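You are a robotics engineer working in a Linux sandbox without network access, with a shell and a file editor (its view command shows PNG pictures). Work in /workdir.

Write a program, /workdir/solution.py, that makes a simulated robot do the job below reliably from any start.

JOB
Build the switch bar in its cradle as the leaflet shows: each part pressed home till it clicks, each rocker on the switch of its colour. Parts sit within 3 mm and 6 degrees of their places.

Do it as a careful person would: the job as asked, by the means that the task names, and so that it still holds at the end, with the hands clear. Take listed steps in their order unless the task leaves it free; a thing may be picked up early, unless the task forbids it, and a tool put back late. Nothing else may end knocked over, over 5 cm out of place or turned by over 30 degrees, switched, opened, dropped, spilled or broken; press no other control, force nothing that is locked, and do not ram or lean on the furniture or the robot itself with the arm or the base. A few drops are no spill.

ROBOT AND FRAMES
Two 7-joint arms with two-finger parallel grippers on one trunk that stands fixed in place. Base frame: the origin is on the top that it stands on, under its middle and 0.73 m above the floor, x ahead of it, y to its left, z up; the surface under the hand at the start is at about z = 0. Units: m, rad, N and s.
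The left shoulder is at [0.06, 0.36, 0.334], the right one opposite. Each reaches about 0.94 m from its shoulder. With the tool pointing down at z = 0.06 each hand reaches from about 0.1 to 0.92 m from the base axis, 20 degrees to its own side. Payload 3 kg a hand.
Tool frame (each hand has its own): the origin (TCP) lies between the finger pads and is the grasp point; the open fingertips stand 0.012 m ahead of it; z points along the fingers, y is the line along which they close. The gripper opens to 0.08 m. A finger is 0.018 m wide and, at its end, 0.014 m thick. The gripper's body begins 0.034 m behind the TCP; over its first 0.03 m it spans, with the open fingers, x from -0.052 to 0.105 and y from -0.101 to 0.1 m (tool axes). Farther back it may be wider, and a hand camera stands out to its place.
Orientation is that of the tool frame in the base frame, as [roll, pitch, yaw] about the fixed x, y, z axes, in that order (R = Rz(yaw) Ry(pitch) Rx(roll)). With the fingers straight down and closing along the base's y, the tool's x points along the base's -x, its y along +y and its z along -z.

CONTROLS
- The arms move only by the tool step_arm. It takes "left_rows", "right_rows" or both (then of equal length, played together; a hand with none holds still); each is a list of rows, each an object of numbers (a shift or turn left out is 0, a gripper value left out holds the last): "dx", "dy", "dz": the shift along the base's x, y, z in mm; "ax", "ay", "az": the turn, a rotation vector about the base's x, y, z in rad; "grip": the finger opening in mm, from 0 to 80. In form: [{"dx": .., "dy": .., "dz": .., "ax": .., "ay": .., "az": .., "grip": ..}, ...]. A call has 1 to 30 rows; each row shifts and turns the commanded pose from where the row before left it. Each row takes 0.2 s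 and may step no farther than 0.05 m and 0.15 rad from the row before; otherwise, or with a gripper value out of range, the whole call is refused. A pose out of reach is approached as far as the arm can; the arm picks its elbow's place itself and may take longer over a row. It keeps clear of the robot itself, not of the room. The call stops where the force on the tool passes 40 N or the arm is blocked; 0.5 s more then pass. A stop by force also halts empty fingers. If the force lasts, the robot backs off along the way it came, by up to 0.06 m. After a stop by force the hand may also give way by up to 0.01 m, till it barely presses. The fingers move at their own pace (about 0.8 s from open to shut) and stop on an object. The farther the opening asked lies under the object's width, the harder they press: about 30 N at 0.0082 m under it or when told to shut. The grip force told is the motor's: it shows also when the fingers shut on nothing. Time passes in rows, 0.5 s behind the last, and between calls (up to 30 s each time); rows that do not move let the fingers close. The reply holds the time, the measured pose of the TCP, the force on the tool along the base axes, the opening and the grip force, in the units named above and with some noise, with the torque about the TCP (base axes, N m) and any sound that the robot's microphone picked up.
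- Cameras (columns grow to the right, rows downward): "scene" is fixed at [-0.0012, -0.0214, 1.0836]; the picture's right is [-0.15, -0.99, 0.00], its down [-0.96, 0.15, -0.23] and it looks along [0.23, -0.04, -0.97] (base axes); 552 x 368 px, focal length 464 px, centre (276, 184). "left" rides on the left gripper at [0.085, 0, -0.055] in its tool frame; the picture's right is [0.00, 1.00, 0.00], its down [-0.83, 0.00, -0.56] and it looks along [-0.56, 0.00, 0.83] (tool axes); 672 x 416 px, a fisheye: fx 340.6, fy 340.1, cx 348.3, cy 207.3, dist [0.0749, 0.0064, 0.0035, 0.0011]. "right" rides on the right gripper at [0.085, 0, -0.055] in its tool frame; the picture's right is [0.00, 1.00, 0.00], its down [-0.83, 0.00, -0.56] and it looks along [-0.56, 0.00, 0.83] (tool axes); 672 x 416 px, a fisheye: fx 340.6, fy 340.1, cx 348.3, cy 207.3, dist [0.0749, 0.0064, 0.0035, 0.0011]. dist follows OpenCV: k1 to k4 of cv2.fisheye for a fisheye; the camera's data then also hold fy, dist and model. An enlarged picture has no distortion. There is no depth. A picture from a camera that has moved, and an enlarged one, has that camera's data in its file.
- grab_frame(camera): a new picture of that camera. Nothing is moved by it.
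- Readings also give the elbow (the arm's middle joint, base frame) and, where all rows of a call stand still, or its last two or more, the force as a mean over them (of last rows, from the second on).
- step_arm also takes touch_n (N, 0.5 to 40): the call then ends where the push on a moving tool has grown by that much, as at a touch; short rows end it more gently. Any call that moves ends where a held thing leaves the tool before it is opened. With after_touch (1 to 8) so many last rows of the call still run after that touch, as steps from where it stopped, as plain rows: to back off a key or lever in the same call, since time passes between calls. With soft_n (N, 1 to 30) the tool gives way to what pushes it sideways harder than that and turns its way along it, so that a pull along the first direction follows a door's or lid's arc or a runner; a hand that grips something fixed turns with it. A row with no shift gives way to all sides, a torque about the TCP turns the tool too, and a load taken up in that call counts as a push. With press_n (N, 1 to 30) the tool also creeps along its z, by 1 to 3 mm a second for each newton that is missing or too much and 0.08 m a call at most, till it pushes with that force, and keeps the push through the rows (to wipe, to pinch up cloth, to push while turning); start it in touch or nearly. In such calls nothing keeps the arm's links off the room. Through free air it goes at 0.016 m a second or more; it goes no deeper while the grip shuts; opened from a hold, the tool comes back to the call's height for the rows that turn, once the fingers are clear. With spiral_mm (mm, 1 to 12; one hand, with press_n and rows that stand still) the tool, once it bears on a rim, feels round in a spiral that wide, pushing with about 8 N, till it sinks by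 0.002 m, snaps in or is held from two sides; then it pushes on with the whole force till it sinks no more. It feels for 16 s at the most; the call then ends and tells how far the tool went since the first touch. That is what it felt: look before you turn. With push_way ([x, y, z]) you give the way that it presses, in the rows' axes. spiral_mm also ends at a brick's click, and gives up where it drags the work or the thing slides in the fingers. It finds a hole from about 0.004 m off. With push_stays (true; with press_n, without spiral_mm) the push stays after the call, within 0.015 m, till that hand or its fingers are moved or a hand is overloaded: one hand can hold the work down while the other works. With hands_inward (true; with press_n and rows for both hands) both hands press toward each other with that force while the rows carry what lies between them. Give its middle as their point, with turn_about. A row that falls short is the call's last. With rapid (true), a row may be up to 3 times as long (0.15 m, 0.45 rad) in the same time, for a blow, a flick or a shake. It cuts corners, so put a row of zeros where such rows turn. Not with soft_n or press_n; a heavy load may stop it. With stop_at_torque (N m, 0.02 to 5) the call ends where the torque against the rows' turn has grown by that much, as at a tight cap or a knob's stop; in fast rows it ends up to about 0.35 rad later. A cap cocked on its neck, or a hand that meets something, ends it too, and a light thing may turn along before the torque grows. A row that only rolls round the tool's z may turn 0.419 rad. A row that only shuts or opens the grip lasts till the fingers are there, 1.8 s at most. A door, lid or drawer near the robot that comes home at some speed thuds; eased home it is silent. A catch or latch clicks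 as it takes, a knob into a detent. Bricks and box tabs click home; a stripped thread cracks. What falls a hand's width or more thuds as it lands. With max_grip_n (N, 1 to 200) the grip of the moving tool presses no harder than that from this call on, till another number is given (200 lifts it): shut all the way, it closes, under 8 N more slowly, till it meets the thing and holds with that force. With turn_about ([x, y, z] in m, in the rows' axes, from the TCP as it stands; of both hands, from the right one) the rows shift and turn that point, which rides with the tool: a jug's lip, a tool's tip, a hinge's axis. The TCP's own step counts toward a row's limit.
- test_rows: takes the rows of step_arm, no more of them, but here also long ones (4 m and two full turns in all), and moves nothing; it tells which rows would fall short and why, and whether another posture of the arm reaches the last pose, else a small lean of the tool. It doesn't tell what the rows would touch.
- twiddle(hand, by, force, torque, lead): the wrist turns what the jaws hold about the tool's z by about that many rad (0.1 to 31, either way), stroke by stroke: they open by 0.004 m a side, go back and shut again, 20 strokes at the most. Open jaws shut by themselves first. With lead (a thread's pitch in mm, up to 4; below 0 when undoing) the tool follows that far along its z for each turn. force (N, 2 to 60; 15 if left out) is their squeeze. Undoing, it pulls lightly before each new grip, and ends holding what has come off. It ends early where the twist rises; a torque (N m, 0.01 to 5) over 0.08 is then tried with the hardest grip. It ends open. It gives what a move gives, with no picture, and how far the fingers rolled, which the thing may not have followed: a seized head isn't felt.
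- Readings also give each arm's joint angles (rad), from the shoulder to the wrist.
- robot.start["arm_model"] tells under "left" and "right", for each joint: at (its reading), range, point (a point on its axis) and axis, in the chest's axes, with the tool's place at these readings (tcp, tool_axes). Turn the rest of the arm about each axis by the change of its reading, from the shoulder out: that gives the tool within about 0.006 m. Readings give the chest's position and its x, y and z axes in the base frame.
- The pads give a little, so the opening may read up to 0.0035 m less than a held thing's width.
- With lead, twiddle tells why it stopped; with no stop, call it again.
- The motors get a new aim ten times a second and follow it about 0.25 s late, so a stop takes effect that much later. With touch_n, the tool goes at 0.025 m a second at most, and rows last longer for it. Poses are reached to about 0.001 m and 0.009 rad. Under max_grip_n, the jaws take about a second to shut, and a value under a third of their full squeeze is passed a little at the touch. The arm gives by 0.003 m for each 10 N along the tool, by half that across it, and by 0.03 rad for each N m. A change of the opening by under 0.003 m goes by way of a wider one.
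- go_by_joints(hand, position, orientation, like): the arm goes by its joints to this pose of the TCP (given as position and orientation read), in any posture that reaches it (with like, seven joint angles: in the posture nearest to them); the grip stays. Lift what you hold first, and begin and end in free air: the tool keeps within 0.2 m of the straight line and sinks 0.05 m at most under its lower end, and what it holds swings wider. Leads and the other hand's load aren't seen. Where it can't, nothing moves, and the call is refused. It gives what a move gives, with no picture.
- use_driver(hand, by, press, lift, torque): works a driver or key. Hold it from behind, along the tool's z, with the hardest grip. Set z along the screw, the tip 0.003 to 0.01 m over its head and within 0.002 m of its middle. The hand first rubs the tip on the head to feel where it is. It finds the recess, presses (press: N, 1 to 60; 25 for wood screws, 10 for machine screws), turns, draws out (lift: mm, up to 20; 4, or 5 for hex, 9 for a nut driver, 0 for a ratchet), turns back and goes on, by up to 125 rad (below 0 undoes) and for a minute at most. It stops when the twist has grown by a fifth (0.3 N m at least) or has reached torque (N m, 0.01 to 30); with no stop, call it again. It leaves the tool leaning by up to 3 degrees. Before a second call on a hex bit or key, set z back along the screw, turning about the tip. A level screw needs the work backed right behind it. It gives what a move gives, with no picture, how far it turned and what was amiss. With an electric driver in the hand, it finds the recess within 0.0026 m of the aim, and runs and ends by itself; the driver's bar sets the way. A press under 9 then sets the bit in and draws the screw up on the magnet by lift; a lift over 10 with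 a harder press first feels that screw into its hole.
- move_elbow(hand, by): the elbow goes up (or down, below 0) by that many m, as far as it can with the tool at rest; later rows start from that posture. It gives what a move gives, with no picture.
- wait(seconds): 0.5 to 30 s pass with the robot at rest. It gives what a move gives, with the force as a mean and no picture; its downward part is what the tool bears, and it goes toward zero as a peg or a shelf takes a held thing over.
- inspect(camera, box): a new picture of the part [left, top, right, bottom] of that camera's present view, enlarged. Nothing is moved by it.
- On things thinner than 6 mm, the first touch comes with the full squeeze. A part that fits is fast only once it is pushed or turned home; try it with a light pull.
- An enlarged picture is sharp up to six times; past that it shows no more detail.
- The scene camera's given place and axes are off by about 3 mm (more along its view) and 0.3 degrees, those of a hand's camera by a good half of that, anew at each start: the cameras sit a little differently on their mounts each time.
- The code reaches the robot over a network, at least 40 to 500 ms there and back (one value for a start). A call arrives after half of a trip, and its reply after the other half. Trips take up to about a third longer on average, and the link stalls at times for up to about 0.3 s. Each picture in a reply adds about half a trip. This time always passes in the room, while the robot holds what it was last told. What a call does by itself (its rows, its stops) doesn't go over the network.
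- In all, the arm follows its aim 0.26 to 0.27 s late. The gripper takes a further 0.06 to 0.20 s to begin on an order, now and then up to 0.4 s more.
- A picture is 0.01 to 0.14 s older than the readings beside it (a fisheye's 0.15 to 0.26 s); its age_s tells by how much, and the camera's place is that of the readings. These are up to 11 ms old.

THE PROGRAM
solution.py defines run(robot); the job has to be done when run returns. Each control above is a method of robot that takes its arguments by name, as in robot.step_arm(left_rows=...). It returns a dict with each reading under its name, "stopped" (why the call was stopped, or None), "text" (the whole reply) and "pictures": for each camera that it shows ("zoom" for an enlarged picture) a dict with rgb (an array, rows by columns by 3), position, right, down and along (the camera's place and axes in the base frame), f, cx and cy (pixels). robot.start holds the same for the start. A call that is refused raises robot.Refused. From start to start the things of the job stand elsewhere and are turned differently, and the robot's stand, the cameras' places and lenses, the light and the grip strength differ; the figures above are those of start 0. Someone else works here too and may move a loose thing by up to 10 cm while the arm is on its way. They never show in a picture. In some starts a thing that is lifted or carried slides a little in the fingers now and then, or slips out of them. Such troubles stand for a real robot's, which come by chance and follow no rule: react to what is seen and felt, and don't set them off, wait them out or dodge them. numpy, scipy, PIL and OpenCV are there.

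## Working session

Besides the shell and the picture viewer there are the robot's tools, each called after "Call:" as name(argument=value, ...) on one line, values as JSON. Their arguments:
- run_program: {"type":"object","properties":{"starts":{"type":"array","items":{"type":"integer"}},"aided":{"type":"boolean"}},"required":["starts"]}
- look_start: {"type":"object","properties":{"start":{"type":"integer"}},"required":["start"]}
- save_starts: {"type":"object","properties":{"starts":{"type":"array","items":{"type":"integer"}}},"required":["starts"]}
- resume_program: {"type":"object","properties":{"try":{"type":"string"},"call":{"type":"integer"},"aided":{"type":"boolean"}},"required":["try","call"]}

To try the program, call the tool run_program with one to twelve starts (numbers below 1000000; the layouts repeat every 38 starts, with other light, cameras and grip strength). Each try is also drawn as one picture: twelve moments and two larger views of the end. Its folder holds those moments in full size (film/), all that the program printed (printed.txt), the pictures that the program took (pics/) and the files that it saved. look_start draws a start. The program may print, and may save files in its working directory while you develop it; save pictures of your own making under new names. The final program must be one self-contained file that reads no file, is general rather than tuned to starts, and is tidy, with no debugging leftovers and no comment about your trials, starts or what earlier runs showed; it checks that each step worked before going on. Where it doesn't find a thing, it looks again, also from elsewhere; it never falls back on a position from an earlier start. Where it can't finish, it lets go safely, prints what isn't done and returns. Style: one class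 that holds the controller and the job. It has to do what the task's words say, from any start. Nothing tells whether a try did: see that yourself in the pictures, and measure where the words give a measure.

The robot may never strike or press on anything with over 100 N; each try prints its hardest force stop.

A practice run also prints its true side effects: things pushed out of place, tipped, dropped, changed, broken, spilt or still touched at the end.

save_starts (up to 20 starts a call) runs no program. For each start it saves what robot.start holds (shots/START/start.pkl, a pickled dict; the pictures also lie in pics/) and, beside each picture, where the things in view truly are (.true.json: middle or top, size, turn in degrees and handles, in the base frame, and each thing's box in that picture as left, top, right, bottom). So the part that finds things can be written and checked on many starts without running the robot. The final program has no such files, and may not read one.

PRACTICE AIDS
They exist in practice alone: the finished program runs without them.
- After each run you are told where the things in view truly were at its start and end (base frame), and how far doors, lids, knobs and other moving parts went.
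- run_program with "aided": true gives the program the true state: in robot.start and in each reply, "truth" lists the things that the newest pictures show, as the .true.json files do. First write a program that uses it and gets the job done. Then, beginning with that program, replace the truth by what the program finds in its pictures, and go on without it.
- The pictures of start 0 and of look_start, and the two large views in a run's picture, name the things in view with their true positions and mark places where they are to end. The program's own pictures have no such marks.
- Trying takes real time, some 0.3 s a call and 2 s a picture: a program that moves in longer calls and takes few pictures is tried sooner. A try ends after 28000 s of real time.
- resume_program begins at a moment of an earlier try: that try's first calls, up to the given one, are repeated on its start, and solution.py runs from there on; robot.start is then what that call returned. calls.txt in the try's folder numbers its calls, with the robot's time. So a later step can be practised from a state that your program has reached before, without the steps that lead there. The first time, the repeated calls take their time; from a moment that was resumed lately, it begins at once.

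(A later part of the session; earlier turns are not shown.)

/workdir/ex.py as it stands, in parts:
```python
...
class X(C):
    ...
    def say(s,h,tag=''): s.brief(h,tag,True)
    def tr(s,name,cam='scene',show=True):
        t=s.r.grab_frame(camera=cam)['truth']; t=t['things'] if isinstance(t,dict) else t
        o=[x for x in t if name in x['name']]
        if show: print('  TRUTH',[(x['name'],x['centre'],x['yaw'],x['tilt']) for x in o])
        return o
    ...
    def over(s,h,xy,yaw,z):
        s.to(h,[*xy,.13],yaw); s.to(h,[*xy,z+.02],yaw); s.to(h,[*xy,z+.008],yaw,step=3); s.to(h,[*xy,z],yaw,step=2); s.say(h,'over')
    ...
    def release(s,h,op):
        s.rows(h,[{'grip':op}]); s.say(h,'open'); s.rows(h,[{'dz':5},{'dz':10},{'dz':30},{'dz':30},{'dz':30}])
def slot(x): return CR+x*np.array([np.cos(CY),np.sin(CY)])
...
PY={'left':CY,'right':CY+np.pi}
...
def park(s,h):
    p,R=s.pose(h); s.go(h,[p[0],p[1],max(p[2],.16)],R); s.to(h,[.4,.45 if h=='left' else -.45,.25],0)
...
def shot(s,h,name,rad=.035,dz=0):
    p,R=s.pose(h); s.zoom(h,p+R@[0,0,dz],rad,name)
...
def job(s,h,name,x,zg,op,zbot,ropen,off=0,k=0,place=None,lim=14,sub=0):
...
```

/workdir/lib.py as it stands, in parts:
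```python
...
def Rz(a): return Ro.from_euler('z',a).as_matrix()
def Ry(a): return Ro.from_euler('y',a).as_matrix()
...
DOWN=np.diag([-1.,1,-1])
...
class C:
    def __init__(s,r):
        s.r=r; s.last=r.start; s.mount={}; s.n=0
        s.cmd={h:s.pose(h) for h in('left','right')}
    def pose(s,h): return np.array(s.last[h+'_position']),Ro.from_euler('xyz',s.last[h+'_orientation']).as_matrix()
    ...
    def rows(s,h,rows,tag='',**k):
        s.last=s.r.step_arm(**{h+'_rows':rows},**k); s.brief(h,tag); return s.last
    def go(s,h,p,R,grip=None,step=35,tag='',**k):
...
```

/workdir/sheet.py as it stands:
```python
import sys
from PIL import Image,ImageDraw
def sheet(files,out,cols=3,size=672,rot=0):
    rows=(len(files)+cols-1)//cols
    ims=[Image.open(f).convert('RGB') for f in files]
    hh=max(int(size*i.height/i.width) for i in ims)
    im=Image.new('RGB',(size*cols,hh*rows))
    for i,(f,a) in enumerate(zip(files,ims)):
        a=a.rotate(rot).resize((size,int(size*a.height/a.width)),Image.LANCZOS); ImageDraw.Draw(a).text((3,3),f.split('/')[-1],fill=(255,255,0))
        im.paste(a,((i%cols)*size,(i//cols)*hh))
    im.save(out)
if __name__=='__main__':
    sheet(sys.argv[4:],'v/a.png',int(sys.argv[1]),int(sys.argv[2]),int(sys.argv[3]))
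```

Call:
resume_program(try="014_start0", call=63, aided=true)

```text
start 0: the program crashed; ended at 119 s after 7 calls; force stops 0; side effects: none; picture: runs/015_start0/film.png
truly, at the start (base frame, m): grey back box middle [0.393, 0.032, 0.013], turned -80.0 degrees; red terminal strip middle [0.37, -0.211, 0.008], turned -70.0 degrees; blue terminal strip middle [0.191, -0.174, 0.008], turned 65.0 degrees; black grid middle [0.487, 0.084, 0.015], turned -90.0 degrees; black pilot module middle [0.224, -0.02, 0.014], turned 85.0 degrees; red switch module middle [0.254, 0.177, 0.013], turned 136.0 degrees; blue switch module middle [0.182, -0.078, 0.013], turned 119.0 degrees; grey dimmer module middle [0.214, 0.031, 0.014], turned 85.0 degrees; white outlet module middle [0.282, 0.128, 0.011], turned -100.0 degrees; white outlet module middle [0.369, 0.183, 0.011], turned -178.0 degrees; white face plate middle [0.488, -0.136, 0.015], turned -90.0 degrees; orange lens middle [0.438, -0.274, 0.007], turned 105.0 degrees; red rocker middle [0.189, -0.254, 0.006], turned 51.0 degrees; blue rocker middle [0.4, -0.293, 0.006], turned 4.0 degrees; cream dimmer knob middle [0.246, -0.413, 0.008], turned 60.0 degrees; switch bar leaflet middle [0.636, -0.06, 0.133], turned -90.0 degrees
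truly, at the end (base frame, m): grey back box middle [0.295, -0.061, 0.021], turned -90.0 degrees; red terminal strip middle [0.295, -0.021, 0.019], turned -90.0 degrees; blue terminal strip middle [0.191, -0.174, 0.008], turned 65.0 degrees; black grid middle [0.487, 0.084, 0.015], turned -90.0 degrees; red switch module middle [0.254, 0.177, 0.013], turned 136.0 degrees; white outlet module middle [0.282, 0.128, 0.011], turned -100.0 degrees; white outlet module middle [0.369, 0.183, 0.011], turned -178.0 degrees; white face plate middle [0.488, -0.136, 0.015], turned -90.0 degrees; orange lens middle [0.438, -0.274, 0.007], turned 105.0 degrees; red rocker middle [0.189, -0.254, 0.006], turned 51.0 degrees; blue rocker middle [0.4, -0.293, 0.006], turned 4.0 degrees; cream dimmer knob middle [0.246, -0.413, 0.008], turned 60.0 degrees; frame rest middle [0.488, -0.026, 0.005], turned -90.0 degrees; nightlight middle [0.267, -0.68, 0.01], turned -93.0 degrees; adaptor middle [0.171, -0.68, 0.01], turned -90.0 degrees; timer middle [0.266, -0.76, 0.011], turned -88.0 degrees
  TRUTH [('blue terminal strip', [0.191, -0.174, 0.008], 65.0, 0)]
Traceback (most recent call last):
  File "solution.py", line 5, in run
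    c.job('left','blue terminal',.04,.0135,30,.011,18)
    ~~~~~^^^^^^^^^^^^^^^^^^^^^^^^^^^^^^^^^^^^^^^^^^^^^
  File "/workdir/ex.py", line 55, in job
    s.to(h,[*xy,.13],yaw,op); s.to(h,[*xy,zg+.045],yaw); s.shot(h,nm+'_hover',.05,.045)
                                                         ~~~~~~^^^^^^^^^^^^^^^^^^^^^^^^
  File "/workdir/ex.py", line 51, in shot
    p,R=s.pose(h); s.zoom(h,p+R@[0,0,dz],rad,name)
                   ~~~~~~^^^^^^^^^^^^^^^^^^^^^^^^^
  File "/workdir/lib.py", line 39, in zoom
    c=s.cam(h); u=proj(c,P)[0]; r=max(56,rad/np.linalg.norm(P-c['position'])*c['f'])
  File "/workdir/lib.py", line 35, in cam
    p,R=s.pose(h); c=dict(s.r.start['pictures'][h]); c.pop('rgb')
                          ~~~~~~~~~~~~~~~~~~~~~^^^
KeyError: 'left'
```

```bash
cd /workdir; ls -d runs/015*; cat runs/015*/printed.txt | cut -c1-200 | head -60
```

```text
runs/015_start0
  TRUTH [('blue terminal strip', [0.191, -0.174, 0.008], 65.0, 0)]
Traceback (most recent call last):
  File "solution.py", line 5, in run
    c.job('left','blue terminal',.04,.0135,30,.011,18)
    ~~~~~^^^^^^^^^^^^^^^^^^^^^^^^^^^^^^^^^^^^^^^^^^^^^
  File "/workdir/ex.py", line 55, in job
    s.to(h,[*xy,.13],yaw,op); s.to(h,[*xy,zg+.045],yaw); s.shot(h,nm+'_hover',.05,.045)
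                                                         ~~~~~~^^^^^^^^^^^^^^^^^^^^^^^^
  File "/workdir/ex.py", line 51, in shot
    p,R=s.pose(h); s.zoom(h,p+R@[0,0,dz],rad,name)
                   ~~~~~~^^^^^^^^^^^^^^^^^^^^^^^^^
  File "/workdir/lib.py", line 39, in zoom
    c=s.cam(h); u=proj(c,P)[0]; r=max(56,rad/np.linalg.norm(P-c['position'])*c['f'])
  File "/workdir/lib.py", line 35, in cam
    p,R=s.pose(h); c=dict(s.r.start['pictures'][h]); c.pop('rgb')
                          ~~~~~~~~~~~~~~~~~~~~~^^^
KeyError: 'left'
```

```bash
cd /workdir; python3 - <<'E'
s=open('lib.py').read()
s=s.replace("s.r=r; s.last=r.start;","s.r=r; s.last=r.start if 'left_position' in r.start else r.wait(seconds=.5);")
s=s.replace("c=dict(s.r.start['pictures'][h]); c.pop('rgb')","c=dict(model='fisheye',f=340.6,fy=340.1,cx=348.3,cy=207.3,dist=[0.0749,0.0064,0.0035,0.0011])")
open('lib.py','w').write(s)
E
```

```text
(no output)
```

Call:
resume_program(try="014_start0", call=63, aided=true)

```text
start 0: the program ran to its end; ended at 305 s after 136 calls; force stops 0; side effects: none; picture: runs/016_start0/film.png
truly, at the start (base frame, m): grey back box middle [0.393, 0.032, 0.013], turned -80.0 degrees; red terminal strip middle [0.37, -0.211, 0.008], turned -70.0 degrees; blue terminal strip middle [0.191, -0.174, 0.008], turned 65.0 degrees; black grid middle [0.487, 0.084, 0.015], turned -90.0 degrees; black pilot module middle [0.224, -0.02, 0.014], turned 85.0 degrees; red switch module middle [0.254, 0.177, 0.013], turned 136.0 degrees; blue switch module middle [0.182, -0.078, 0.013], turned 119.0 degrees; grey dimmer module middle [0.214, 0.031, 0.014], turned 85.0 degrees; white outlet module middle [0.282, 0.128, 0.011], turned -100.0 degrees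; white outlet module middle [0.369, 0.183, 0.011], turned -178.0 degrees; white face plate middle [0.488, -0.136, 0.015], turned -90.0 degrees; orange lens middle [0.438, -0.274, 0.007], turned 105.0 degrees; red rocker middle [0.189, -0.254, 0.006], turned 51.0 degrees; blue rocker middle [0.4, -0.293, 0.006], turned 4.0 degrees; cream dimmer knob middle [0.246, -0.413, 0.008], turned 60.0 degrees; switch bar leaflet middle [0.636, -0.06, 0.133], turned -90.0 degrees
truly, at the end (base frame, m): grey back box middle [0.295, -0.06, 0.021], turned -90.0 degrees; red terminal strip middle [0.295, -0.02, 0.019], turned -90.0 degrees; blue terminal strip middle [0.295, -0.1, 0.019], turned 90.0 degrees; black grid middle [0.295, -0.06, 0.034], turned -90.0 degrees; black pilot module middle [0.296, 0.0, 0.043], turned 90.0 degrees; red switch module middle [0.296, -0.024, 0.042], turned 90.0 degrees; blue switch module middle [0.182, -0.078, 0.013], turned 119.0 degrees; grey dimmer module middle [0.214, 0.031, 0.014], turned 85.0 degrees; white outlet module middle [0.282, 0.128, 0.011], turned -100.0 degrees; white outlet module middle [0.369, 0.183, 0.011], turned -178.0 degrees; white face plate middle [0.488, -0.136, 0.015], turned -90.0 degrees; orange lens middle [0.438, -0.274, 0.007], turned 105.0 degrees; red rocker middle [0.189, -0.254, 0.006], turned 51.0 degrees; blue rocker middle [0.4, -0.293, 0.006], turned 4.0 degrees; cream dimmer knob middle [0.246, -0.413, 0.008], turned 60.0 degrees; yellow bulb middle [0.435, 0.56, 0.041], turned -90.0 degrees
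03, -0.01] w 0.035  
   p r [295.8  -0.5  60.1] F [0.17, -1.34, 2.44] T [0.0, -0.01, -0.01] w 0.035  
   p r [295.3  -0.1  58.5] F [0.77, -3.26, 3.8] T [-0.04, -0.01, -0.03] w 0.035  
   p r [295.3  -0.1  58.5] F [0.85, -3.6, 3.64] T [-0.07, -0.02, -0.04] w 0.035  
   p r [295.6  -0.3  57.6] F [-1.21, -3.8, 6.4] T [-0.07, -0.02, -0.05] w 0.035  
   p r [295.4  -0.4  57. ] F [0.81, -5.69, 8.3] T [-0.14, -0.04, -0.02] w 0.035  
   p r [295.4  -0.4  56.9] F [1.54, -3.39, 9.66] T [-0.03, 0.02, -0.02] w 0.035  
   p r [295.6  -0.2  55.4] F [0.0, -3.22, 9.01] T [-0.07, -0.01, 0.0] w 0.035  
   p r [295.4  -0.3  54.3] F [-0.12, -3.08, 8.19] T [-0.07, 0.03, -0.03] w 0.035  
   p r [295.4  -0.3  54. ] F [-0.68, -3.4, 9.09] T [-0.04, 0.03, -0.03] w 0.035  
 r [295.7  -0.4  52.6] F [-1.36, -3.1, 9.02] T [-0.06, -0.01, 0.01] w 0.035  ['heard: snap']
   p r [295.7  -0.4  52.6] F [-1.36, -3.1, 9.02] T [-0.06, -0.01, 0.01] w 0.035  ['heard: snap']
 pressed r [295.6  -0.4  52.5] F [-0.04, -3.79, 11.18] T [-0.07, -0.06, 0.01] w 0.035  
open r [295.7  -0.4  52.6] F [-0.03, 0.19, 0.1] T [0.0, 0.02, 0.0] w 0.0461  
  TRUTH [('black pilot module', [0.296, 0.001, 0.043], 90.0, 0)]
  TRUTH [('red switch module', [0.254, 0.177, 0.013], 136.0, 0)]
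red switch at r [253.6 177.6  24.2] F [-0.1, 0.3, -0.2] T [0.0, 0.01, -0.04] w 0.0563  
 shut r [253.7 177.5  24.3] F [0.13, -0.08, -0.14] T [0.03, -0.02, 0.02] w 0.035  
over r [295.7 -24.4  69.4] F [-1.3, -0.5, 0.4] T [0.0, -0.02, 0.0] w 0.035  
  expect 53.199999999999996
   p r [295.4 -24.1  59.8] F [0.3, 1.5, 2.8] T [0.01, -0.03, -0.04] w 0.035  
   p r [295.7 -24.3  58.7] F [-0.32, 1.66, 3.42] T [0.02, -0.01, 0.0] w 0.035  
   p r [295.8 -24.3  58.5] F [-0.21, 2.15, 6.09] T [0.05, 0.03, 0.0] w 0.035  
   p r [295.8 -24.   57.8] F [-0.82, -0.89, 8.61] T [-0.05, 0.05, 0.02] w 0.035  
   p r [295.9 -24.1  57.6] F [-1.23, 1.24, 9.55] T [-0.01, 0.03, 0.03] w 0.035  
   p r [296.  -24.2  57. ] F [-1.48, 0.91, 10.88] T [0.01, 0.03, 0.01] w 0.035  
   p r [296.2 -24.   55.2] F [-1.8, -1.38, 9.41] T [-0.02, 0.03, 0.01] w 0.035  
 r [296.3 -23.9  53.8] F [-1.62, -1.65, 9.22] T [0.0, 0.02, 0.02] w 0.035  ['heard: snap']
   p r [296.3 -23.9  53.8] F [-1.62, -1.65, 9.22] T [0.0, 0.02, 0.02] w 0.035  ['heard: snap']
 pressed r [296.2 -24.   52.8] F [-1.88, -2.2, 10.66] T [0.02, 0.07, 0.03] w 0.035  
open r [296.1 -24.1  52.9] F [-0.09, -0.03, 0.28] T [0.03, -0.01, 0.04] w 0.0465  
  TRUTH [('red switch module', [0.296, -0.024, 0.042], 90.0, 0)]
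```

```bash
cd /workdir; cat runs/016*/printed.txt | cut -c1-200 | head -60; tail -2 runs/016*/calls.txt
```

```text
  TRUTH [('blue terminal strip', [0.191, -0.174, 0.008], 65.0, 0)]
blue terminal at l [ 190.1 -172.7   13.6] F [0.2, -0.7, 0.8] T [0.0, -0.01, 0.0] w 0.0294  
 shut l [ 190.1 -172.7   13.6] F [-0.16, 0.08, 0.3] T [-0.01, 0.03, -0.03] w 0.0083  
over l [296.  -98.1  40.4] F [0.5, 0.6, 0.0] T [-0.02, 0.01, -0.01] w 0.0083  
  expect 24.599999999999998
   p l [296.6 -98.5  30. ] F [-0.9, 0.1, -0.6] T [-0.03, 0.0, -0.01] w 0.0083  
   p l [296.6 -98.3  28.7] F [-0.1, -0.09, -0.11] T [0.01, 0.03, -0.03] w 0.0083  
   p l [296.6 -98.3  28.7] F [0.0, 0.33, 0.11] T [0.02, 0.0, -0.02] w 0.0083  
   p l [296.2 -98.6  27.6] F [-0.35, 0.08, -0.3] T [0.0, 0.01, 0.01] w 0.0083  
   p l [296.1 -98.4  26.4] F [-0.49, -0.09, 0.22] T [-0.02, -0.01, -0.02] w 0.0083  
   p l [296.1 -98.3  26.4] F [-0.35, -0.2, -0.38] T [-0.02, 0.0, 0.05] w 0.0083  
   p l [296.  -98.5  25.9] F [-0.77, 0.07, 1.5] T [-0.01, 0.02, -0.02] w 0.0083  
 l [295.4 -98.6  24.8] F [-2.55, 0.66, 3.87] T [0.07, 0.03, 0.0] w 0.0083  ['heard: snap']
   p l [295.4 -98.6  24.8] F [-2.55, 0.66, 3.87] T [0.07, 0.03, 0.0] w 0.0083  ['heard: snap']
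 pressed l [295.4 -98.7  24.8] F [-4.44, 3.84, 11.23] T [0.11, 0.05, -0.01] w 0.0083  
open l [295.4 -98.6  24.9] F [0.01, -0.06, 0.44] T [-0.01, 0.0, 0.04] w 0.0168  
  TRUTH [('blue terminal strip', [0.296, -0.1, 0.019], 90.0, 0)]
  TRUTH [('black grid', [0.487, 0.084, 0.015], -90.0, 0)]
black grid at r [487.6  83.7  23.4] F [0.1, 0.2, -0.6] T [0.02, -0.01, -0.02] w 0.0104  
 shut r [487.6  83.7  23.4] F [0.04, -0.33, 0.25] T [-0.02, 0.0, 0.0] w 0.003  
over r [295.2 -59.7  58.7] F [0.9, 0.9, -0.3] T [-0.01, 0.01, 0.02] w 0.003  
  expect 42.400000000000006
   p r [295.4 -60.2  48.6] F [0.4, 0.8, -0.4] T [0.01, 0.02, 0.0] w 0.003  
   p r [295.7 -60.2  47.6] F [-0.04, 0.24, -0.13] T [0.04, -0.04, -0.03] w 0.003  
   p r [295.7 -60.1  46.4] F [0.0, -0.44, -0.2] T [0.02, 0.02, 0.01] w 0.003  
   p r [295.4 -59.9  45.3] F [-0.37, -0.05, -0.42] T [-0.01, -0.01, -0.02] w 0.003  
   p r [295.7 -60.1  44.3] F [0.54, 0.1, -0.25] T [-0.02, 0.0, -0.01] w 0.003  
   p r [295.7 -60.2  43.5] F [-0.19, -0.01, 0.82] T [0.01, 0.0, 0.0] w 0.003  
   p r [295.6 -60.2  43.5] F [-0.35, 0.0, 0.45] T [0.01, -0.03, -0.01] w 0.003  
   p r [295.8 -60.1  43.3] F [-0.37, -0.32, 2.86] T [0.01, -0.07, -0.02] w 0.003  
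 r [295.6 -60.3  42.4] F [-0.36, -0.86, 4.0] T [0.06, -0.09, 0.0] w 0.003  ['heard: snap']
   p r [295.6 -60.3  42.4] F [-0.36, -0.86, 4.0] T [0.06, -0.09, 0.0] w 0.003  ['heard: snap']
 pressed r [295.7 -60.1  42.4] F [-0.88, -2.76, 11.34] T [-0.01, 0.02, -0.01] w 0.003  
open r [295.5 -60.1  42.4] F [-0.2, -0.09, 0.46] T [0.02, 0.0, 0.03] w 0.0097  
  TRUTH [('black grid', [0.295, -0.06, 0.034], -90.0, 0)]
  TRUTH [('black pilot module', [0.224, -0.02, 0.014], 85.0, 0)]
pilot at r [223.8 -20.4  27.2] F [-2.8, -3.1, 11.3] T [0.08, -0.46, -0.13] w 0.0561  
 shut r [223.9 -20.3  23.8] F [0.4, -0.3, 4.43] T [0.06, -0.05, 0.01] w 0.035  
over r [295.4   0.6  72.1] F [0.5, -0.3, -0.5] T [0.02, -0.03, -0.03] w 0.035  
  expect 56.2
   p r [295.1  -0.1  62. ] F [-0.9, -0.6, 0.1] T [0.02, 0.0, 0.03] w 0.035  
   p r [295.3  -0.6  61. ] F [-0.01, -0.6, 0.01] T [0.02, -0.03, -0.01] w 0.035  
   p r [295.6  -0.4  60.4] F [-0.39, -3.32, 1.51] T [-0.09, 0.03, -0.01] w 0.035  
   p r [295.8  -0.5  60.1] F [0.17, -1.34, 2.44] T [0.0, -0.01, -0.01] w 0.035  
   p r [295.3  -0.1  58.5] F [0.77, -3.26, 3.8] T [-0.04, -0.01, -0.03] w 0.035  
   p r [295.3  -0.1  58.5] F [0.85, -3.6, 3.64] T [-0.07, -0.02, -0.04] w 0.035  
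   p r [295.6  -0.3  57.6] F [-1.21, -3.8, 6.4] T [-0.07, -0.02, -0.05] w 0.035  
   p r [295.4  -0.4  57. ] F [0.81, -5.69, 8.3] T [-0.14, -0.04, -0.02] w 0.035  
   p r [295.4  -0.4  56.9] F [1.54, -3.39, 9.66] T [-0.03, 0.02, -0.02] w 0.035  
   p r [295.6  -0.2  55.4] F [0.0, -3.22, 9.01] T [-0.07, -0.01, 0.0] w 0.035  
   p r [295.4  -0.3  54.3] F [-0.12, -3.08, 8.19] T [-0.07, 0.03, -0.03] w 0.035  
   p r [295.4  -0.3  54. ] F [-0.68, -3.4, 9.09] T [-0.04, 0.03, -0.03] w 0.035  
 r [295.7  -0.4  52.6] F [-1.36, -3.1, 9.02] T [-0.06, -0.01, 0.01] w 0.035  ['heard: snap']
   p r [295.7  -0.4  52.6] F [-1.36, -3.1, 9.02] T [-0.06, -0.01, 0.01] w 0.035  ['heard: snap']
 pressed r [295.6  -0.4  52.5] F [-0.04, -3.79, 11.18] T [-0.07, -0.06, 0.01] w 0.035  
open r [295.7  -0.4  52.6] F [-0.03, 0.19, 0.1] T [0.0, 0.02, 0.0] w 0.0461  
  TRUTH [('black pilot module', [0.296, 0.001, 0.043], 90.0, 0)]
  TRUTH [('red switch module', [0.254, 0.177, 0.013], 136.0, 0)]
red switch at r [253.6 177.6  24.2] F [-0.1, 0.3, -0.2] T [0.0, 0.01, -0.04] w 0.0563  
 shut r [253.7 177.5  24.3] F [0.13, -0.08, -0.14] T [0.03, -0.02, 0.02] w 0.035  
198 305.0 s step_arm
199 305.1 s grab_frame
```

```bash
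cd /workdir; cat > solution.py <<'E'
import sys; sys.path.insert(0,'/workdir')
from ex import *
def run(robot):
    c=X(robot)
    c.job('left','blue switch',-.012,.0235,50,.029,46); c.park('left')
    c.job('right','dimmer module',.012,.0235,44,.029,46)
    c.job('right','outlet',.036,.0235,56,.029,46,k=0)
    t=c.tr('outlet'); k=int(np.argmin([x['centre'][2] for x in t]))
    c.job('right','outlet',.060,.0235,56,.029,46,k=k,sub=1)
    h='right'; t=c.tr('face plate')[0]; xy=np.array(t['centre'][:2]); R=Ry(-np.radians(10))@Rz(PY[h])@DOWN
    tip=np.array([xy[0]-.005,xy[1],.0105]); P=tip-R[:,2]*.012
    c.go(h,P+[-.06,0,.12],R,76); c.shot(h,'plate_hover0',.12,.12); c.go(h,P+[-.01,0,.04],R,step=15); c.shot(h,'plate_hover',.1,.04); c.go(h,P+[0,0,.012],R,step=4,touch_n=4); c.go(h,P,R,step=2,touch_n=4); c.say(h,'plate at')
    c.rows(h,[{'grip':0}]); c.rows(h,[{},{}]); c.say(h,' shut');  c.shot(h,'plate_shut',.1)
    c.rows(h,[{'dz':5},{'dz':10,'dx':-3},{'dz':30,'dx':-15},{'dz':30,'dx':-15},{'dz':30,'dx':-15}]); c.say(h,'up'); c.tr('face plate',h)
    c.over(h,slot(0)+[0.0,0],PY[h],.075);  c.tr('face plate',h); c.shot(h,'plate_over',.1,.01)
    c.rows(h,[{'dz':-1.5}]*6); c.say(h,'   p')
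    for i in range(22):
        c.rows(h,[{'dz':-1},{},{}]); c.say(h,'   p')
        if 'heard' in c.last['text'] or c.last[h+'_wrist_force'][2]>30 or c.last['stopped']: break
    c.release(h,68); c.shot(h,'plate_after',.1,.1); c.park(h); c.tr('face plate')
    c.job('right','lens',-.06,.0145,36,.050,26)
    c.job('right','blue rocker',-.012,.0135,48,.050,38)
    c.park('right')
    c.job('left','red rocker',-.036,.0135,48,.050,38)
    c.job('left','knob',.012,.0145,40,.050,30)
E
```

```text
(no output)
```

Call:
resume_program(try="016_start0", call=199, aided=true)

```text
start 0: the program ran to its end; ended at 785 s after 335 calls; force stops 0; side effects: none; picture: runs/017_start0/film.png
truly, at the start (base frame, m): grey back box middle [0.393, 0.032, 0.013], turned -80.0 degrees; red terminal strip middle [0.37, -0.211, 0.008], turned -70.0 degrees; blue terminal strip middle [0.191, -0.174, 0.008], turned 65.0 degrees; black grid middle [0.487, 0.084, 0.015], turned -90.0 degrees; black pilot module middle [0.224, -0.02, 0.014], turned 85.0 degrees; red switch module middle [0.254, 0.177, 0.013], turned 136.0 degrees; blue switch module middle [0.182, -0.078, 0.013], turned 119.0 degrees; grey dimmer module middle [0.214, 0.031, 0.014], turned 85.0 degrees; white outlet module middle [0.282, 0.128, 0.011], turned -100.0 degrees; white outlet module middle [0.369, 0.183, 0.011], turned -178.0 degrees; white face plate middle [0.488, -0.136, 0.015], turned -90.0 degrees; orange lens middle [0.438, -0.274, 0.007], turned 105.0 degrees; red rocker middle [0.189, -0.254, 0.006], turned 51.0 degrees; blue rocker middle [0.4, -0.293, 0.006], turned 4.0 degrees; cream dimmer knob middle [0.246, -0.413, 0.008], turned 60.0 degrees; switch bar leaflet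 middle [0.636, -0.06, 0.133], turned -90.0 degrees
truly, at the end (base frame, m): grey back box middle [0.295, -0.059, 0.021], turned -90.0 degrees; red terminal strip middle [0.295, -0.019, 0.019], turned -90.0 degrees; blue terminal strip middle [0.295, -0.099, 0.019], turned 90.0 degrees; black grid middle [0.295, -0.059, 0.034], turned -90.0 degrees; black pilot module middle [0.295, 0.001, 0.043], turned 90.0 degrees; red switch module middle [0.296, -0.023, 0.042], turned 90.0 degrees; blue switch module middle [0.295, -0.047, 0.042], turned 90.0 degrees; grey dimmer module middle [0.296, -0.071, 0.043], turned 90.0 degrees; white outlet module middle [0.296, -0.095, 0.04], turned -90.0 degrees; white outlet module middle [0.296, -0.119, 0.04], turned -90.0 degrees; white face plate middle [0.296, -0.06, 0.044], turned -90.0 degrees; orange lens middle [0.391, -0.184, 0.007], turned 77.0 degrees; red rocker middle [0.189, -0.254, 0.006], turned 51.0 degrees; blue rocker middle [0.296, -0.048, 0.064], turned 160.0 degrees; cream dimmer knob middle [0.246, -0.413, 0.008], turned 60.0 degrees; yellow bulb middle [0.435, 0.56, 0.041], turned -90.0 degrees
t the other arm; short by 0.004 m and 0.0 rad)']
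 l [ 259.4 -325.7  124. ] F [0.3, 0.1, -0.2] T [0.02, 0.01, -0.02] w 0.0402  ['left hand out of reach, approached as far as the arm can: row 3 (row 3: the arm would meet the other arm; short by 0.003 m and 0.0 rad)']
 l [ 259.4 -325.7  124. ] F [-0.1, -0.2, -0.2] T [0.0, -0.01, 0.0] w 0.0402  ['left hand out of reach, approached as far as the arm can: row 1 (row 1: the arm would meet the other arm; short by 0.003 m and 0.0 rad)']
knob at l [ 259.4 -325.7  124. ] F [-0.1, -0.2, -0.2] T [0.0, -0.01, 0.0] w 0.0402  ['left hand out of reach, approached as far as the arm can: row 1 (row 1: the arm would meet the other arm; short by 0.003 m and 0.0 rad)']
 shut l [ 259.3 -325.7  122.9] F [-0.04, 0.05, 0.03] T [-0.03, 0.01, 0.04] w 0.0  
 l [ 260.1 -325.8  185. ] F [0.2, -0.2, 0.0] T [0.01, 0.03, 0.01] w 0.0  ['left hand out of reach, approached as far as the arm can: row 4 (row 4: the arm would meet the other arm; short by 0.019 m and 0.0 rad)']
over l [295.1 -72.1 190. ] F [0.1, -0.1, 0.3] T [0.03, 0.0, -0.03] w 0.0  
  expect 174.0
   p l [294.6 -71.9 179.4] F [0.9, -0.1, 0.5] T [-0.02, 0.01, -0.03] w 0.0  
   p l [294.4 -71.8 178.4] F [0.0, -0.08, -0.08] T [0.01, -0.01, 0.02] w 0.0  
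   p l [294.6 -71.9 177.4] F [-0.02, 0.32, -0.42] T [0.01, -0.01, 0.04] w 0.0  
   p l [294.8 -72.1 176. ] F [-0.07, 0.18, 0.34] T [0.0, -0.02, 0.0] w 0.0  
   p l [294.5 -71.9 175. ] F [-0.11, -0.4, -0.1] T [0.0, 0.03, -0.02] w 0.0  
   p l [294.6 -72.1 173.8] F [0.05, -0.05, -0.03] T [-0.01, -0.01, -0.01] w 0.0  
   p l [294.7 -71.8 172.8] F [0.01, -0.13, 0.13] T [-0.03, 0.0, 0.01] w 0.0  
   p l [294.8 -72.1 171.4] F [0.15, -0.5, 0.32] T [0.03, -0.01, -0.03] w 0.0  
   p l [294.8 -71.  170.3] F [-0.11, 0.17, -0.33] T [0.0, 0.0, -0.02] w 0.0  
   p l [294.7 -71.1 169.4] F [-0.05, -0.26, 0.03] T [0.0, 0.0, 0.0] w 0.0  
   p l [294.8 -71.1 169.4] F [-0.07, 0.22, 0.34] T [-0.05, 0.02, -0.02] w 0.0  
   p l [294.8 -71.  168.2] F [0.18, -0.09, -0.19] T [-0.01, 0.02, 0.03] w 0.0  
   p l [294.9 -71.  167.1] F [0.24, -0.1, 0.06] T [0.02, 0.0, -0.01] w 0.0  
   p l [294.9 -70.9 166.4] F [-0.09, -0.17, -0.09] T [0.01, -0.02, -0.01] w 0.0  
   p l [294.8 -71.  165.3] F [-0.49, 0.1, -0.21] T [0.03, 0.03, 0.0] w 0.0  
 pressed l [294.7 -71.3 147.4] F [0.19, -0.24, 0.08] T [0.0, 0.0, -0.03] w 0.0  
open l [294.7 -71.2 147.5] F [0.18, -0.17, 0.0] T [0.01, 0.02, -0.01] w 0.0298  
  TRUTH [('cream dimmer knob', [0.246, -0.413, 0.008], 60.0, 0)]
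```

```bash
cd /workdir; cat runs/017*/printed.txt | cut -c1-170 | awk '/face plate/{f=1} f||!/^   p/' | grep -v "^ [rl] .*snap" | head -90; tail -2 runs/017*/calls.txt
```

```text
  TRUTH [('blue switch module', [0.182, -0.078, 0.013], 119.0, 0)]
blue switch at l [181.5 -78.6  24. ] F [0.2, -0.3, 0.1] T [-0.02, 0.0, 0.0] w 0.0505  
 shut l [181.3 -78.6  24.1] F [-0.09, 0.02, 0.04] T [0.0, 0.0, 0.02] w 0.0351  
over l [294.3 -48.4  67.8] F [0.1, 0.6, -0.5] T [0.01, -0.03, -0.02] w 0.0351  
  expect 53.00000000000001
 pressed l [295.7 -49.3  52.7] F [-0.26, 4.3, 11.31] T [0.09, -0.02, -0.01] w 0.0351  
open l [295.5 -49.2  52.7] F [-0.08, 0.43, 0.4] T [-0.02, -0.01, 0.0] w 0.0462  
  TRUTH [('blue switch module', [0.295, -0.049, 0.042], 90.0, 0)]
  TRUTH [('grey dimmer module', [0.214, 0.031, 0.014], 85.0, 0)]
dimmer module at r [214.   31.2  22.1] F [0.0, 1.1, 0.2] T [0.02, -0.02, 0.02] w 0.0442  
 shut r [214.   31.1  22. ] F [0.14, 0.44, -0.15] T [-0.02, 0.01, -0.04] w 0.0351  
over r [295.4 -71.2  66.4] F [-0.3, -0.9, 0.7] T [-0.03, -0.02, 0.03] w 0.0351  
  expect 51.10000000000001
 pressed r [296.2 -71.   50.9] F [-0.72, 0.11, 10.58] T [-0.06, -0.05, 0.0] w 0.0351  
open r [295.9 -70.9  51. ] F [-0.24, -0.21, 0.17] T [0.01, 0.02, -0.02] w 0.0461  
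  TRUTH [('grey dimmer module', [0.296, -0.072, 0.043], 90.0, 0)]
  TRUTH [('white outlet module', [0.282, 0.128, 0.011], -100.0, 0), ('white outlet module', [0.369, 0.183, 0.011], -178.0, 0)]
outlet at r [281.9 127.8  24.3] F [0.7, 1.6, 0.3] T [0.04, 0.0, -0.02] w 0.0561  
 shut r [281.9 127.8  24.3] F [-0.08, -0.2, -0.13] T [0.06, -0.02, -0.02] w 0.0354  
over r [295.2 -95.4  68.9] F [0.4, 0.2, 0.7] T [0.02, 0.01, 0.02] w 0.0354  
  expect 53.3
 pressed r [296.  -94.9  53.1] F [0.37, -1.84, 10.63] T [-0.06, 0.04, 0.0] w 0.0354  
open r [295.7 -95.   53.1] F [0.12, 0.13, 0.13] T [0.02, 0.0, -0.01] w 0.0462  
  TRUTH [('white outlet module', [0.296, -0.095, 0.04], -90.0, 0), ('white outlet module', [0.369, 0.183, 0.011], -178.0, 0)]
  TRUTH [('white outlet module', [0.296, -0.095, 0.04], -90.0, 0), ('white outlet module', [0.369, 0.183, 0.011], -178.0, 0)]
  TRUTH [('white outlet module', [0.296, -0.095, 0.04], -90.0, 0), ('white outlet module', [0.369, 0.183, 0.011], -178.0, 0)]
outlet at r [369.1 183.5  22.9] F [-0.3, 1.0, 1.1] T [-0.03, 0.0, -0.01] w 0.0563  
 shut r [369.  183.5  22.9] F [-0.36, 0.01, -0.05] T [0.02, 0.02, 0.04] w 0.0352  
over r [ 294.6 -119.8   67.2] F [0.5, 0.1, 0.6] T [0.01, 0.0, 0.0] w 0.0352  
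  expect 51.9
 pressed r [ 295.1 -119.2   53.7] F [-0.43, -2.6, 10.54] T [-0.04, 0.06, 0.0] w 0.0352  
open r [ 295.  -119.1   53.8] F [0.0, -0.36, 0.28] T [-0.03, 0.0, 0.0] w 0.046  
  TRUTH [('white outlet module', [0.296, -0.095, 0.04], -90.0, 0), ('white outlet module', [0.295, -0.119, 0.04], -90.0, 0)]
  TRUTH [('white face plate', [0.488, -0.136, 0.015], -90.0, 0)]
plate at r [ 481.7 -136.6   22.3] F [0.1, -0.2, -0.2] T [0.01, -0.01, -0.03] w 0.0762  
 shut r [ 481.8 -136.7   22.3] F [-0.17, 0.12, -0.11] T [0.0, 0.0, 0.03] w 0.0572  
up r [ 433.1 -136.5  125.4] F [0.9, -0.2, -0.1] T [0.01, 0.02, -0.03] w 0.0572  
  TRUTH [('white face plate', [0.434, -0.136, 0.118], -90.0, 0)]
over r [295.  -60.4  74.9] F [-0.7, -0.4, -1.0] T [-0.01, 0.01, -0.02] w 0.0572  
  TRUTH [('white face plate', [0.295, -0.06, 0.067], -90.0, 10)]
   p r [295.5 -60.4  67.2] F [-0.6, -0.4, -0.8] T [0.01, 0.04, 0.01] w 0.0572  
   p r [295.3 -60.6  66.2] F [-0.12, 0.17, -0.32] T [-0.02, -0.02, 0.0] w 0.0572  
   p r [295.3 -60.6  64.5] F [0.12, -0.07, -0.02] T [0.02, 0.01, 0.02] w 0.0572  
   p r [295.6 -60.6  63.4] F [0.09, -0.37, -0.39] T [-0.02, -0.02, 0.04] w 0.0572  
   p r [295.6 -60.3  61.9] F [0.09, 0.17, -0.19] T [0.02, -0.02, 0.0] w 0.0572  
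   p r [295.7 -60.7  60.8] F [0.15, -0.02, -0.35] T [0.01, -0.01, 0.01] w 0.0572  
   p r [295.6 -60.6  59.9] F [-0.26, 0.14, -0.48] T [-0.02, 0.02, 0.02] w 0.0572  
   p r [295.6 -60.6  59.9] F [0.2, -0.02, -0.5] T [0.03, 0.02, -0.01] w 0.0572  
   p r [295.7 -60.7  58.5] F [0.33, -0.02, -0.34] T [0.0, 0.01, -0.02] w 0.0572  
   p r [295.5 -60.6  57.2] F [0.36, -0.19, -0.1] T [-0.03, -0.03, -0.04] w 0.0572  
   p r [295.3 -60.7  56.1] F [-0.42, -0.07, -0.63] T [0.02, 0.0, 0.07] w 0.0572  
   p r [295.4 -60.4  55.4] F [-0.26, -0.07, 0.75] T [0.05, -0.11, 0.02] w 0.0572  
   p r [295.5 -60.6  54.7] F [-1.16, -0.01, 3.12] T [-0.06, -0.05, 0.03] w 0.0572  
   p r [295.6 -60.6  54.4] F [-1.06, 0.17, 4.02] T [-0.13, -0.13, 0.05] w 0.0572  
   p r [295.8 -60.5  54.2] F [-1.85, -0.77, 8.08] T [-0.12, -0.2, 0.05] w 0.0572  
   p r [295.8 -60.4  54.1] F [-0.34, -1.63, 11.44] T [-0.12, -0.33, 0.04] w 0.0572  
   p r [295.8 -60.3  53.7] F [-1.18, -2.28, 14.59] T [-0.15, -0.4, 0.06] w 0.0572  
   p r [295.8 -60.1  53.8] F [-1.33, -2.56, 14.69] T [-0.13, -0.37, 0.07] w 0.0572  
   p r [295.8 -60.1  52.2] F [-1.26, -2.22, 14.17] T [-0.11, -0.34, 0.04] w 0.0572  
   p r [295.8 -59.9  51.9] F [-2.18, -3.44, 17.88] T [-0.12, -0.45, 0.1] w 0.0572  
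   p r [295.9 -59.8  51.9] F [-1.96, -1.08, 18.13] T [-0.16, -0.5, 0.11] w 0.0572  
   p r [296.  -59.7  51.7] F [-2.52, -1.67, 21.14] T [-0.14, -0.57, 0.13] w 0.0572  
   p r [296.  -59.5  51.5] F [-3.43, -2.52, 25.27] T [-0.14, -0.65, 0.12] w 0.0572  
open r [296.2 -59.7  51.8] F [-0.18, 0.14, 0.45] T [-0.01, 0.0, -0.02] w 0.0683  
  TRUTH [('white face plate', [0.296, -0.06, 0.044], -90.0, 0)]
  TRUTH [('orange lens', [0.438, -0.274, 0.007], 105.0, 0)]
lens at r [ 440.4 -274.2   21.9] F [1.4, -4.8, 27.4] T [-0.29, 0.85, 0.07] w 0.0365  
 shut r [ 438.7 -273.5   15.3] F [-1.67, -0.67, 5.97] T [0.0, 0.07, 0.01] w 0.0148  
 r [327.7 -61.2 128.3] F [0.2, -1.3, 0.1] T [0.08, 0.02, 0.02] w 0.0002 stopped in row 9 (right hand): the held thing left the tool; the comma ['heard: thud']
over r [297.4   0.3  88.6] F [0.0, 0.1, 0.1] T [0.0, 0.0, 0.01] w 0.0002  
  expect 71.9
   p r [296.5   0.   77.1] F [0.0, 0.9, -0.3] T [0.02, 0.0, 0.01] w 0.0002  
   p r [296.7  -0.2  77.2] F [0.05, -0.09, 0.26] T [-0.01, 0.02, -0.03] w 0.0002  
   p r [296.9  -0.2  75.5] F [0.26, -0.07, -0.26] T [0.01, -0.01, -0.01] w 0.0002  
   p r [296.9  -0.4  74.6] F [0.0, 0.09, -0.37] T [0.02, 0.01, 0.01] w 0.0002  
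   p r [295.8  -0.2  73.6] F [-0.14, 0.13, 0.12] T [-0.02, -0.02, -0.01] w 0.0002  
   p r [296.9  -0.3  72.7] F [0.25, 0.0, -0.26] T [0.02, 0.03, 0.01] w 0.0002  
   p r [296.5  -0.   71.6] F [0.18, -0.04, 0.04] T [-0.01, -0.02, -0.03] w 0.0002  
   p r [296.5  -0.   71.6] F [0.07, 0.15, -0.18] T [-0.01, 0.02, 0.02] w 0.0002  
   p r [297.   -0.4  69.8] F [-0.07, 0.29, 0.33] T [0.01, -0.01, -0.01] w 0.0002  
   p r [296.8  -0.2  69.1] F [0.06, 0.02, -0.17] T [0.0, -0.01, 0.0] w 0.0002  
   p r [296.9  -0.1  68.9] F [-0.7, -1.54, 6.09] T [-0.04, 0.03, -0.01] w 0.0002  
   p r [296.7  -0.1  68.9] F [1.42, 0.75, 5.73] T [0.0, -0.01, -0.03] w 0.0002  
   p r [296.8  -0.1  68.8] F [-0.41, 0.25, 8.85] T [0.01, 0.05, 0.0] w 0.0002  
   p r [296.7  -0.1  68.8] F [1.25, -0.87, 11.71] T [0.0, 0.02, 0.0] w 0.0002  
   p r [296.7   0.   68.7] F [0.52, -2.13, 14.75] T [-0.03, 0.0, 0.02] w 0.0002  
 pressed r [296.7   0.   68.7] F [0.79, -1.26, 12.29] T [-0.03, 0.04, 0.0] w 0.0002  
open r [296.7   0.   68.8] F [-0.04, 0.21, 0.4] T [0.01, -0.02, -0.03] w 0.0261  
  TRUTH [('orange lens', [0.391, -0.184, 0.007], 77.0, 0)]
  TRUTH [('blue rocker', [0.405, -0.294, 0.01], -139.0, 90)]
533 785.1 s step_arm
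534 785.3 s grab_frame
```

```bash
cd /workdir; grep -n -A16 "expect 51.9" runs/017*/printed.txt | cut -c1-150; python3 sheet.py 4 440 180 runs/016_start0/{blue_terminal0,black_grid0,red_switch0}_{hover,shut,over,after}.png
```

```text
59:  expect 51.9
60-   p r [ 294.7 -119.8   59.1] F [0.2, -0.8, 6.6] T [-0.06, -0.01, 0.0] w 0.0352  
61-   p r [ 295.  -119.5   57.9] F [-0.84, -1.47, 9.7] T [0.03, 0.03, -0.02] w 0.0352  
62-   p r [ 295.1 -119.4   57.7] F [-0.86, -1.63, 10.31] T [-0.04, -0.02, 0.0] w 0.0352  
63-   p r [ 295.3 -119.6   56. ] F [0.81, -1.89, 9.15] T [-0.05, 0.0, -0.02] w 0.0352  
64- r [ 295.2 -119.3   54.8] F [1.43, -2.3, 8.47] T [-0.06, -0.04, -0.02] w 0.0352  ['heard: snap']
65-   p r [ 295.2 -119.3   54.8] F [1.43, -2.3, 8.47] T [-0.06, -0.04, -0.02] w 0.0352  ['heard: snap']
66- pressed r [ 295.1 -119.2   53.7] F [-0.43, -2.6, 10.54] T [-0.04, 0.06, 0.0] w 0.0352  
67-open r [ 295.  -119.1   53.8] F [0.0, -0.36, 0.28] T [-0.03, 0.0, 0.0] w 0.046  
68-  TRUTH [('white outlet module', [0.296, -0.095, 0.04], -90.0, 0), ('white outlet module', [0.295, -0.119, 0.04], -90.0, 0)]
69-  TRUTH [('white face plate', [0.488, -0.136, 0.015], -90.0, 0)]
70-plate at r [ 481.7 -136.6   22.3] F [0.1, -0.2, -0.2] T [0.01, -0.01, -0.03] w 0.0762  
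71- shut r [ 481.8 -136.7   22.3] F [-0.17, 0.12, -0.11] T [0.0, 0.0, 0.03] w 0.0572  
72-up r [ 433.1 -136.5  125.4] F [0.9, -0.2, -0.1] T [0.01, 0.02, -0.03] w 0.0572  
73-  TRUTH [('white face plate', [0.434, -0.136, 0.118], -90.0, 0)]
74-over r [295.  -60.4  74.9] F [-0.7, -0.4, -1.0] T [-0.01, 0.01, -0.02] w 0.0572  
75-  TRUTH [('white face plate', [0.295, -0.06, 0.067], -90.0, 10)]
```

View /workdir/v/a.png

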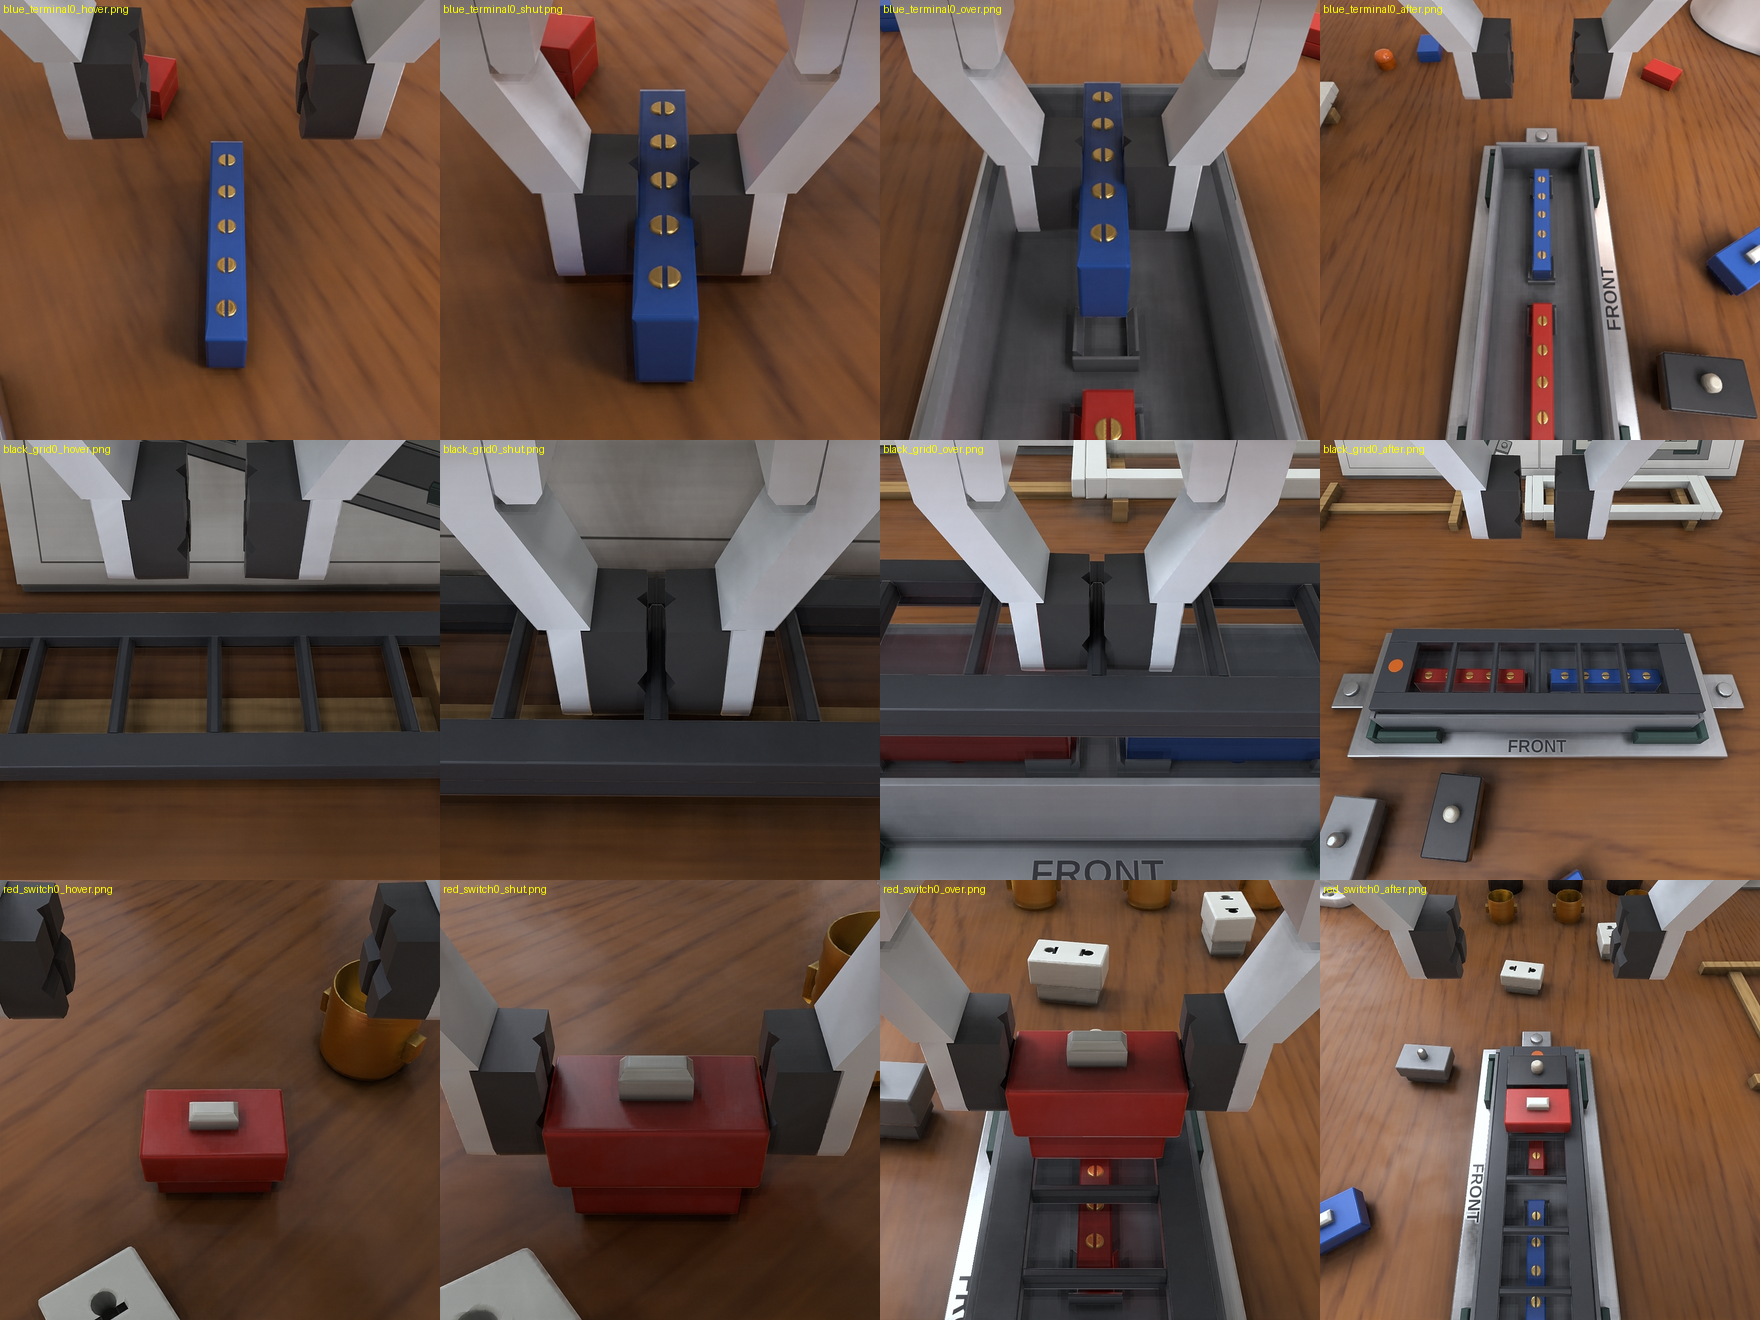

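```bash
cd /workdir; awk '$1>199 && /inspect/{n++; if(n>=16&&n<=18)print}' runs/017*/calls.txt; awk '$1>318 && $1<345' runs/017*/calls.txt | tr '\n' ';'
cat > solution.py <<'E'
import sys; sys.path.insert(0,'/workdir')
from ex import *
def run(robot):
    c=X(robot)
    h='right'; t=c.tr('face plate')[0]; xy=np.array(t['centre'][:2]); R=Ry(-np.radians(8))@Rz(PY[h])@DOWN
    tip=np.array([xy[0]-.008,xy[1],.0105]); P=tip-R[:,2]*.012
    c.go(h,P+[-.06,0,.12],R,80); c.go(h,P+[-.01,0,.04],R,step=15);  c.go(h,P+[0,0,.012],R,step=4,touch_n=4); c.go(h,P,R,step=2,touch_n=4); c.say(h,'plate at')
    c.rows(h,[{'grip':0}]); c.rows(h,[{},{}]); c.say(h,' shut'); p0=c.pose(h)[0]; t=c.tr('face plate',h)[0]; off=p0-t['centre']; print(off)
    c.rows(h,[{'dz':5},{'dz':10,'dx':-3},{'dz':30,'dx':-15},{'dz':30,'dx':-15},{'dz':30,'dx':-15}]); c.say(h,'up'); c.tr('face plate',h)
    T=np.array([*slot(0),.0425])+off; print('expect',T)
    c.go(h,T+[0,0,.06],R); c.go(h,T+[0,0,.03],R,step=6); c.go(h,T+[0,0,.016],R,step=2); c.tr('face plate',h); c.shot(h,'plate_over',.1,.01)
    c.rows(h,[{'dz':-1.5}]*7); c.say(h,'   p')
    for i in range(16):
        c.rows(h,[{'dz':-1},{},{}]); c.say(h,'   p')
        if 'heard' in c.last['text'] or c.last[h+'_wrist_force'][2]>30 or c.last['stopped']: break
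    c.release(h,68); c.shot(h,'plate_after',.1,.1); c.park(h); c.tr('face plate')
    c.job('right','blue rocker',-.012,.0135,36,.050,38)
    c.job('right','lens',-.06,.0145,30,.050,26)
    c.job('right','red rocker',-.036,.0135,40,.050,38)
    c.job('right','knob',.012,.0145,40,.050,30)
E
```

```text
326 492.7 s inspect
332 502.1 s inspect
334 504.7 s inspect
319 482.3 s step_arm;320 483.6 s step_arm;321 484.9 s step_arm;322 486.2 s step_arm;323 487.7 s step_arm;324 490.2 s step_arm;325 492.5 s step_arm;326 492.7 s inspect;327 493.9 s step_arm;328 497.6 s step_arm;329 497.8 s grab_frame;330 498.1 s grab_frame;331 501.9 s step_arm;332 502.1 s inspect;333 504.6 s step_arm;334 504.7 s inspect;335 507.4 s step_arm;336 509.7 s step_arm;337 511.6 s step_arm;338 512.6 s step_arm;339 512.8 s inspect;340 514.7 s step_arm;341 514.9 s grab_frame;342 516.9 s step_arm;343 518.2 s step_arm;344 520.1 s step_arm;
```

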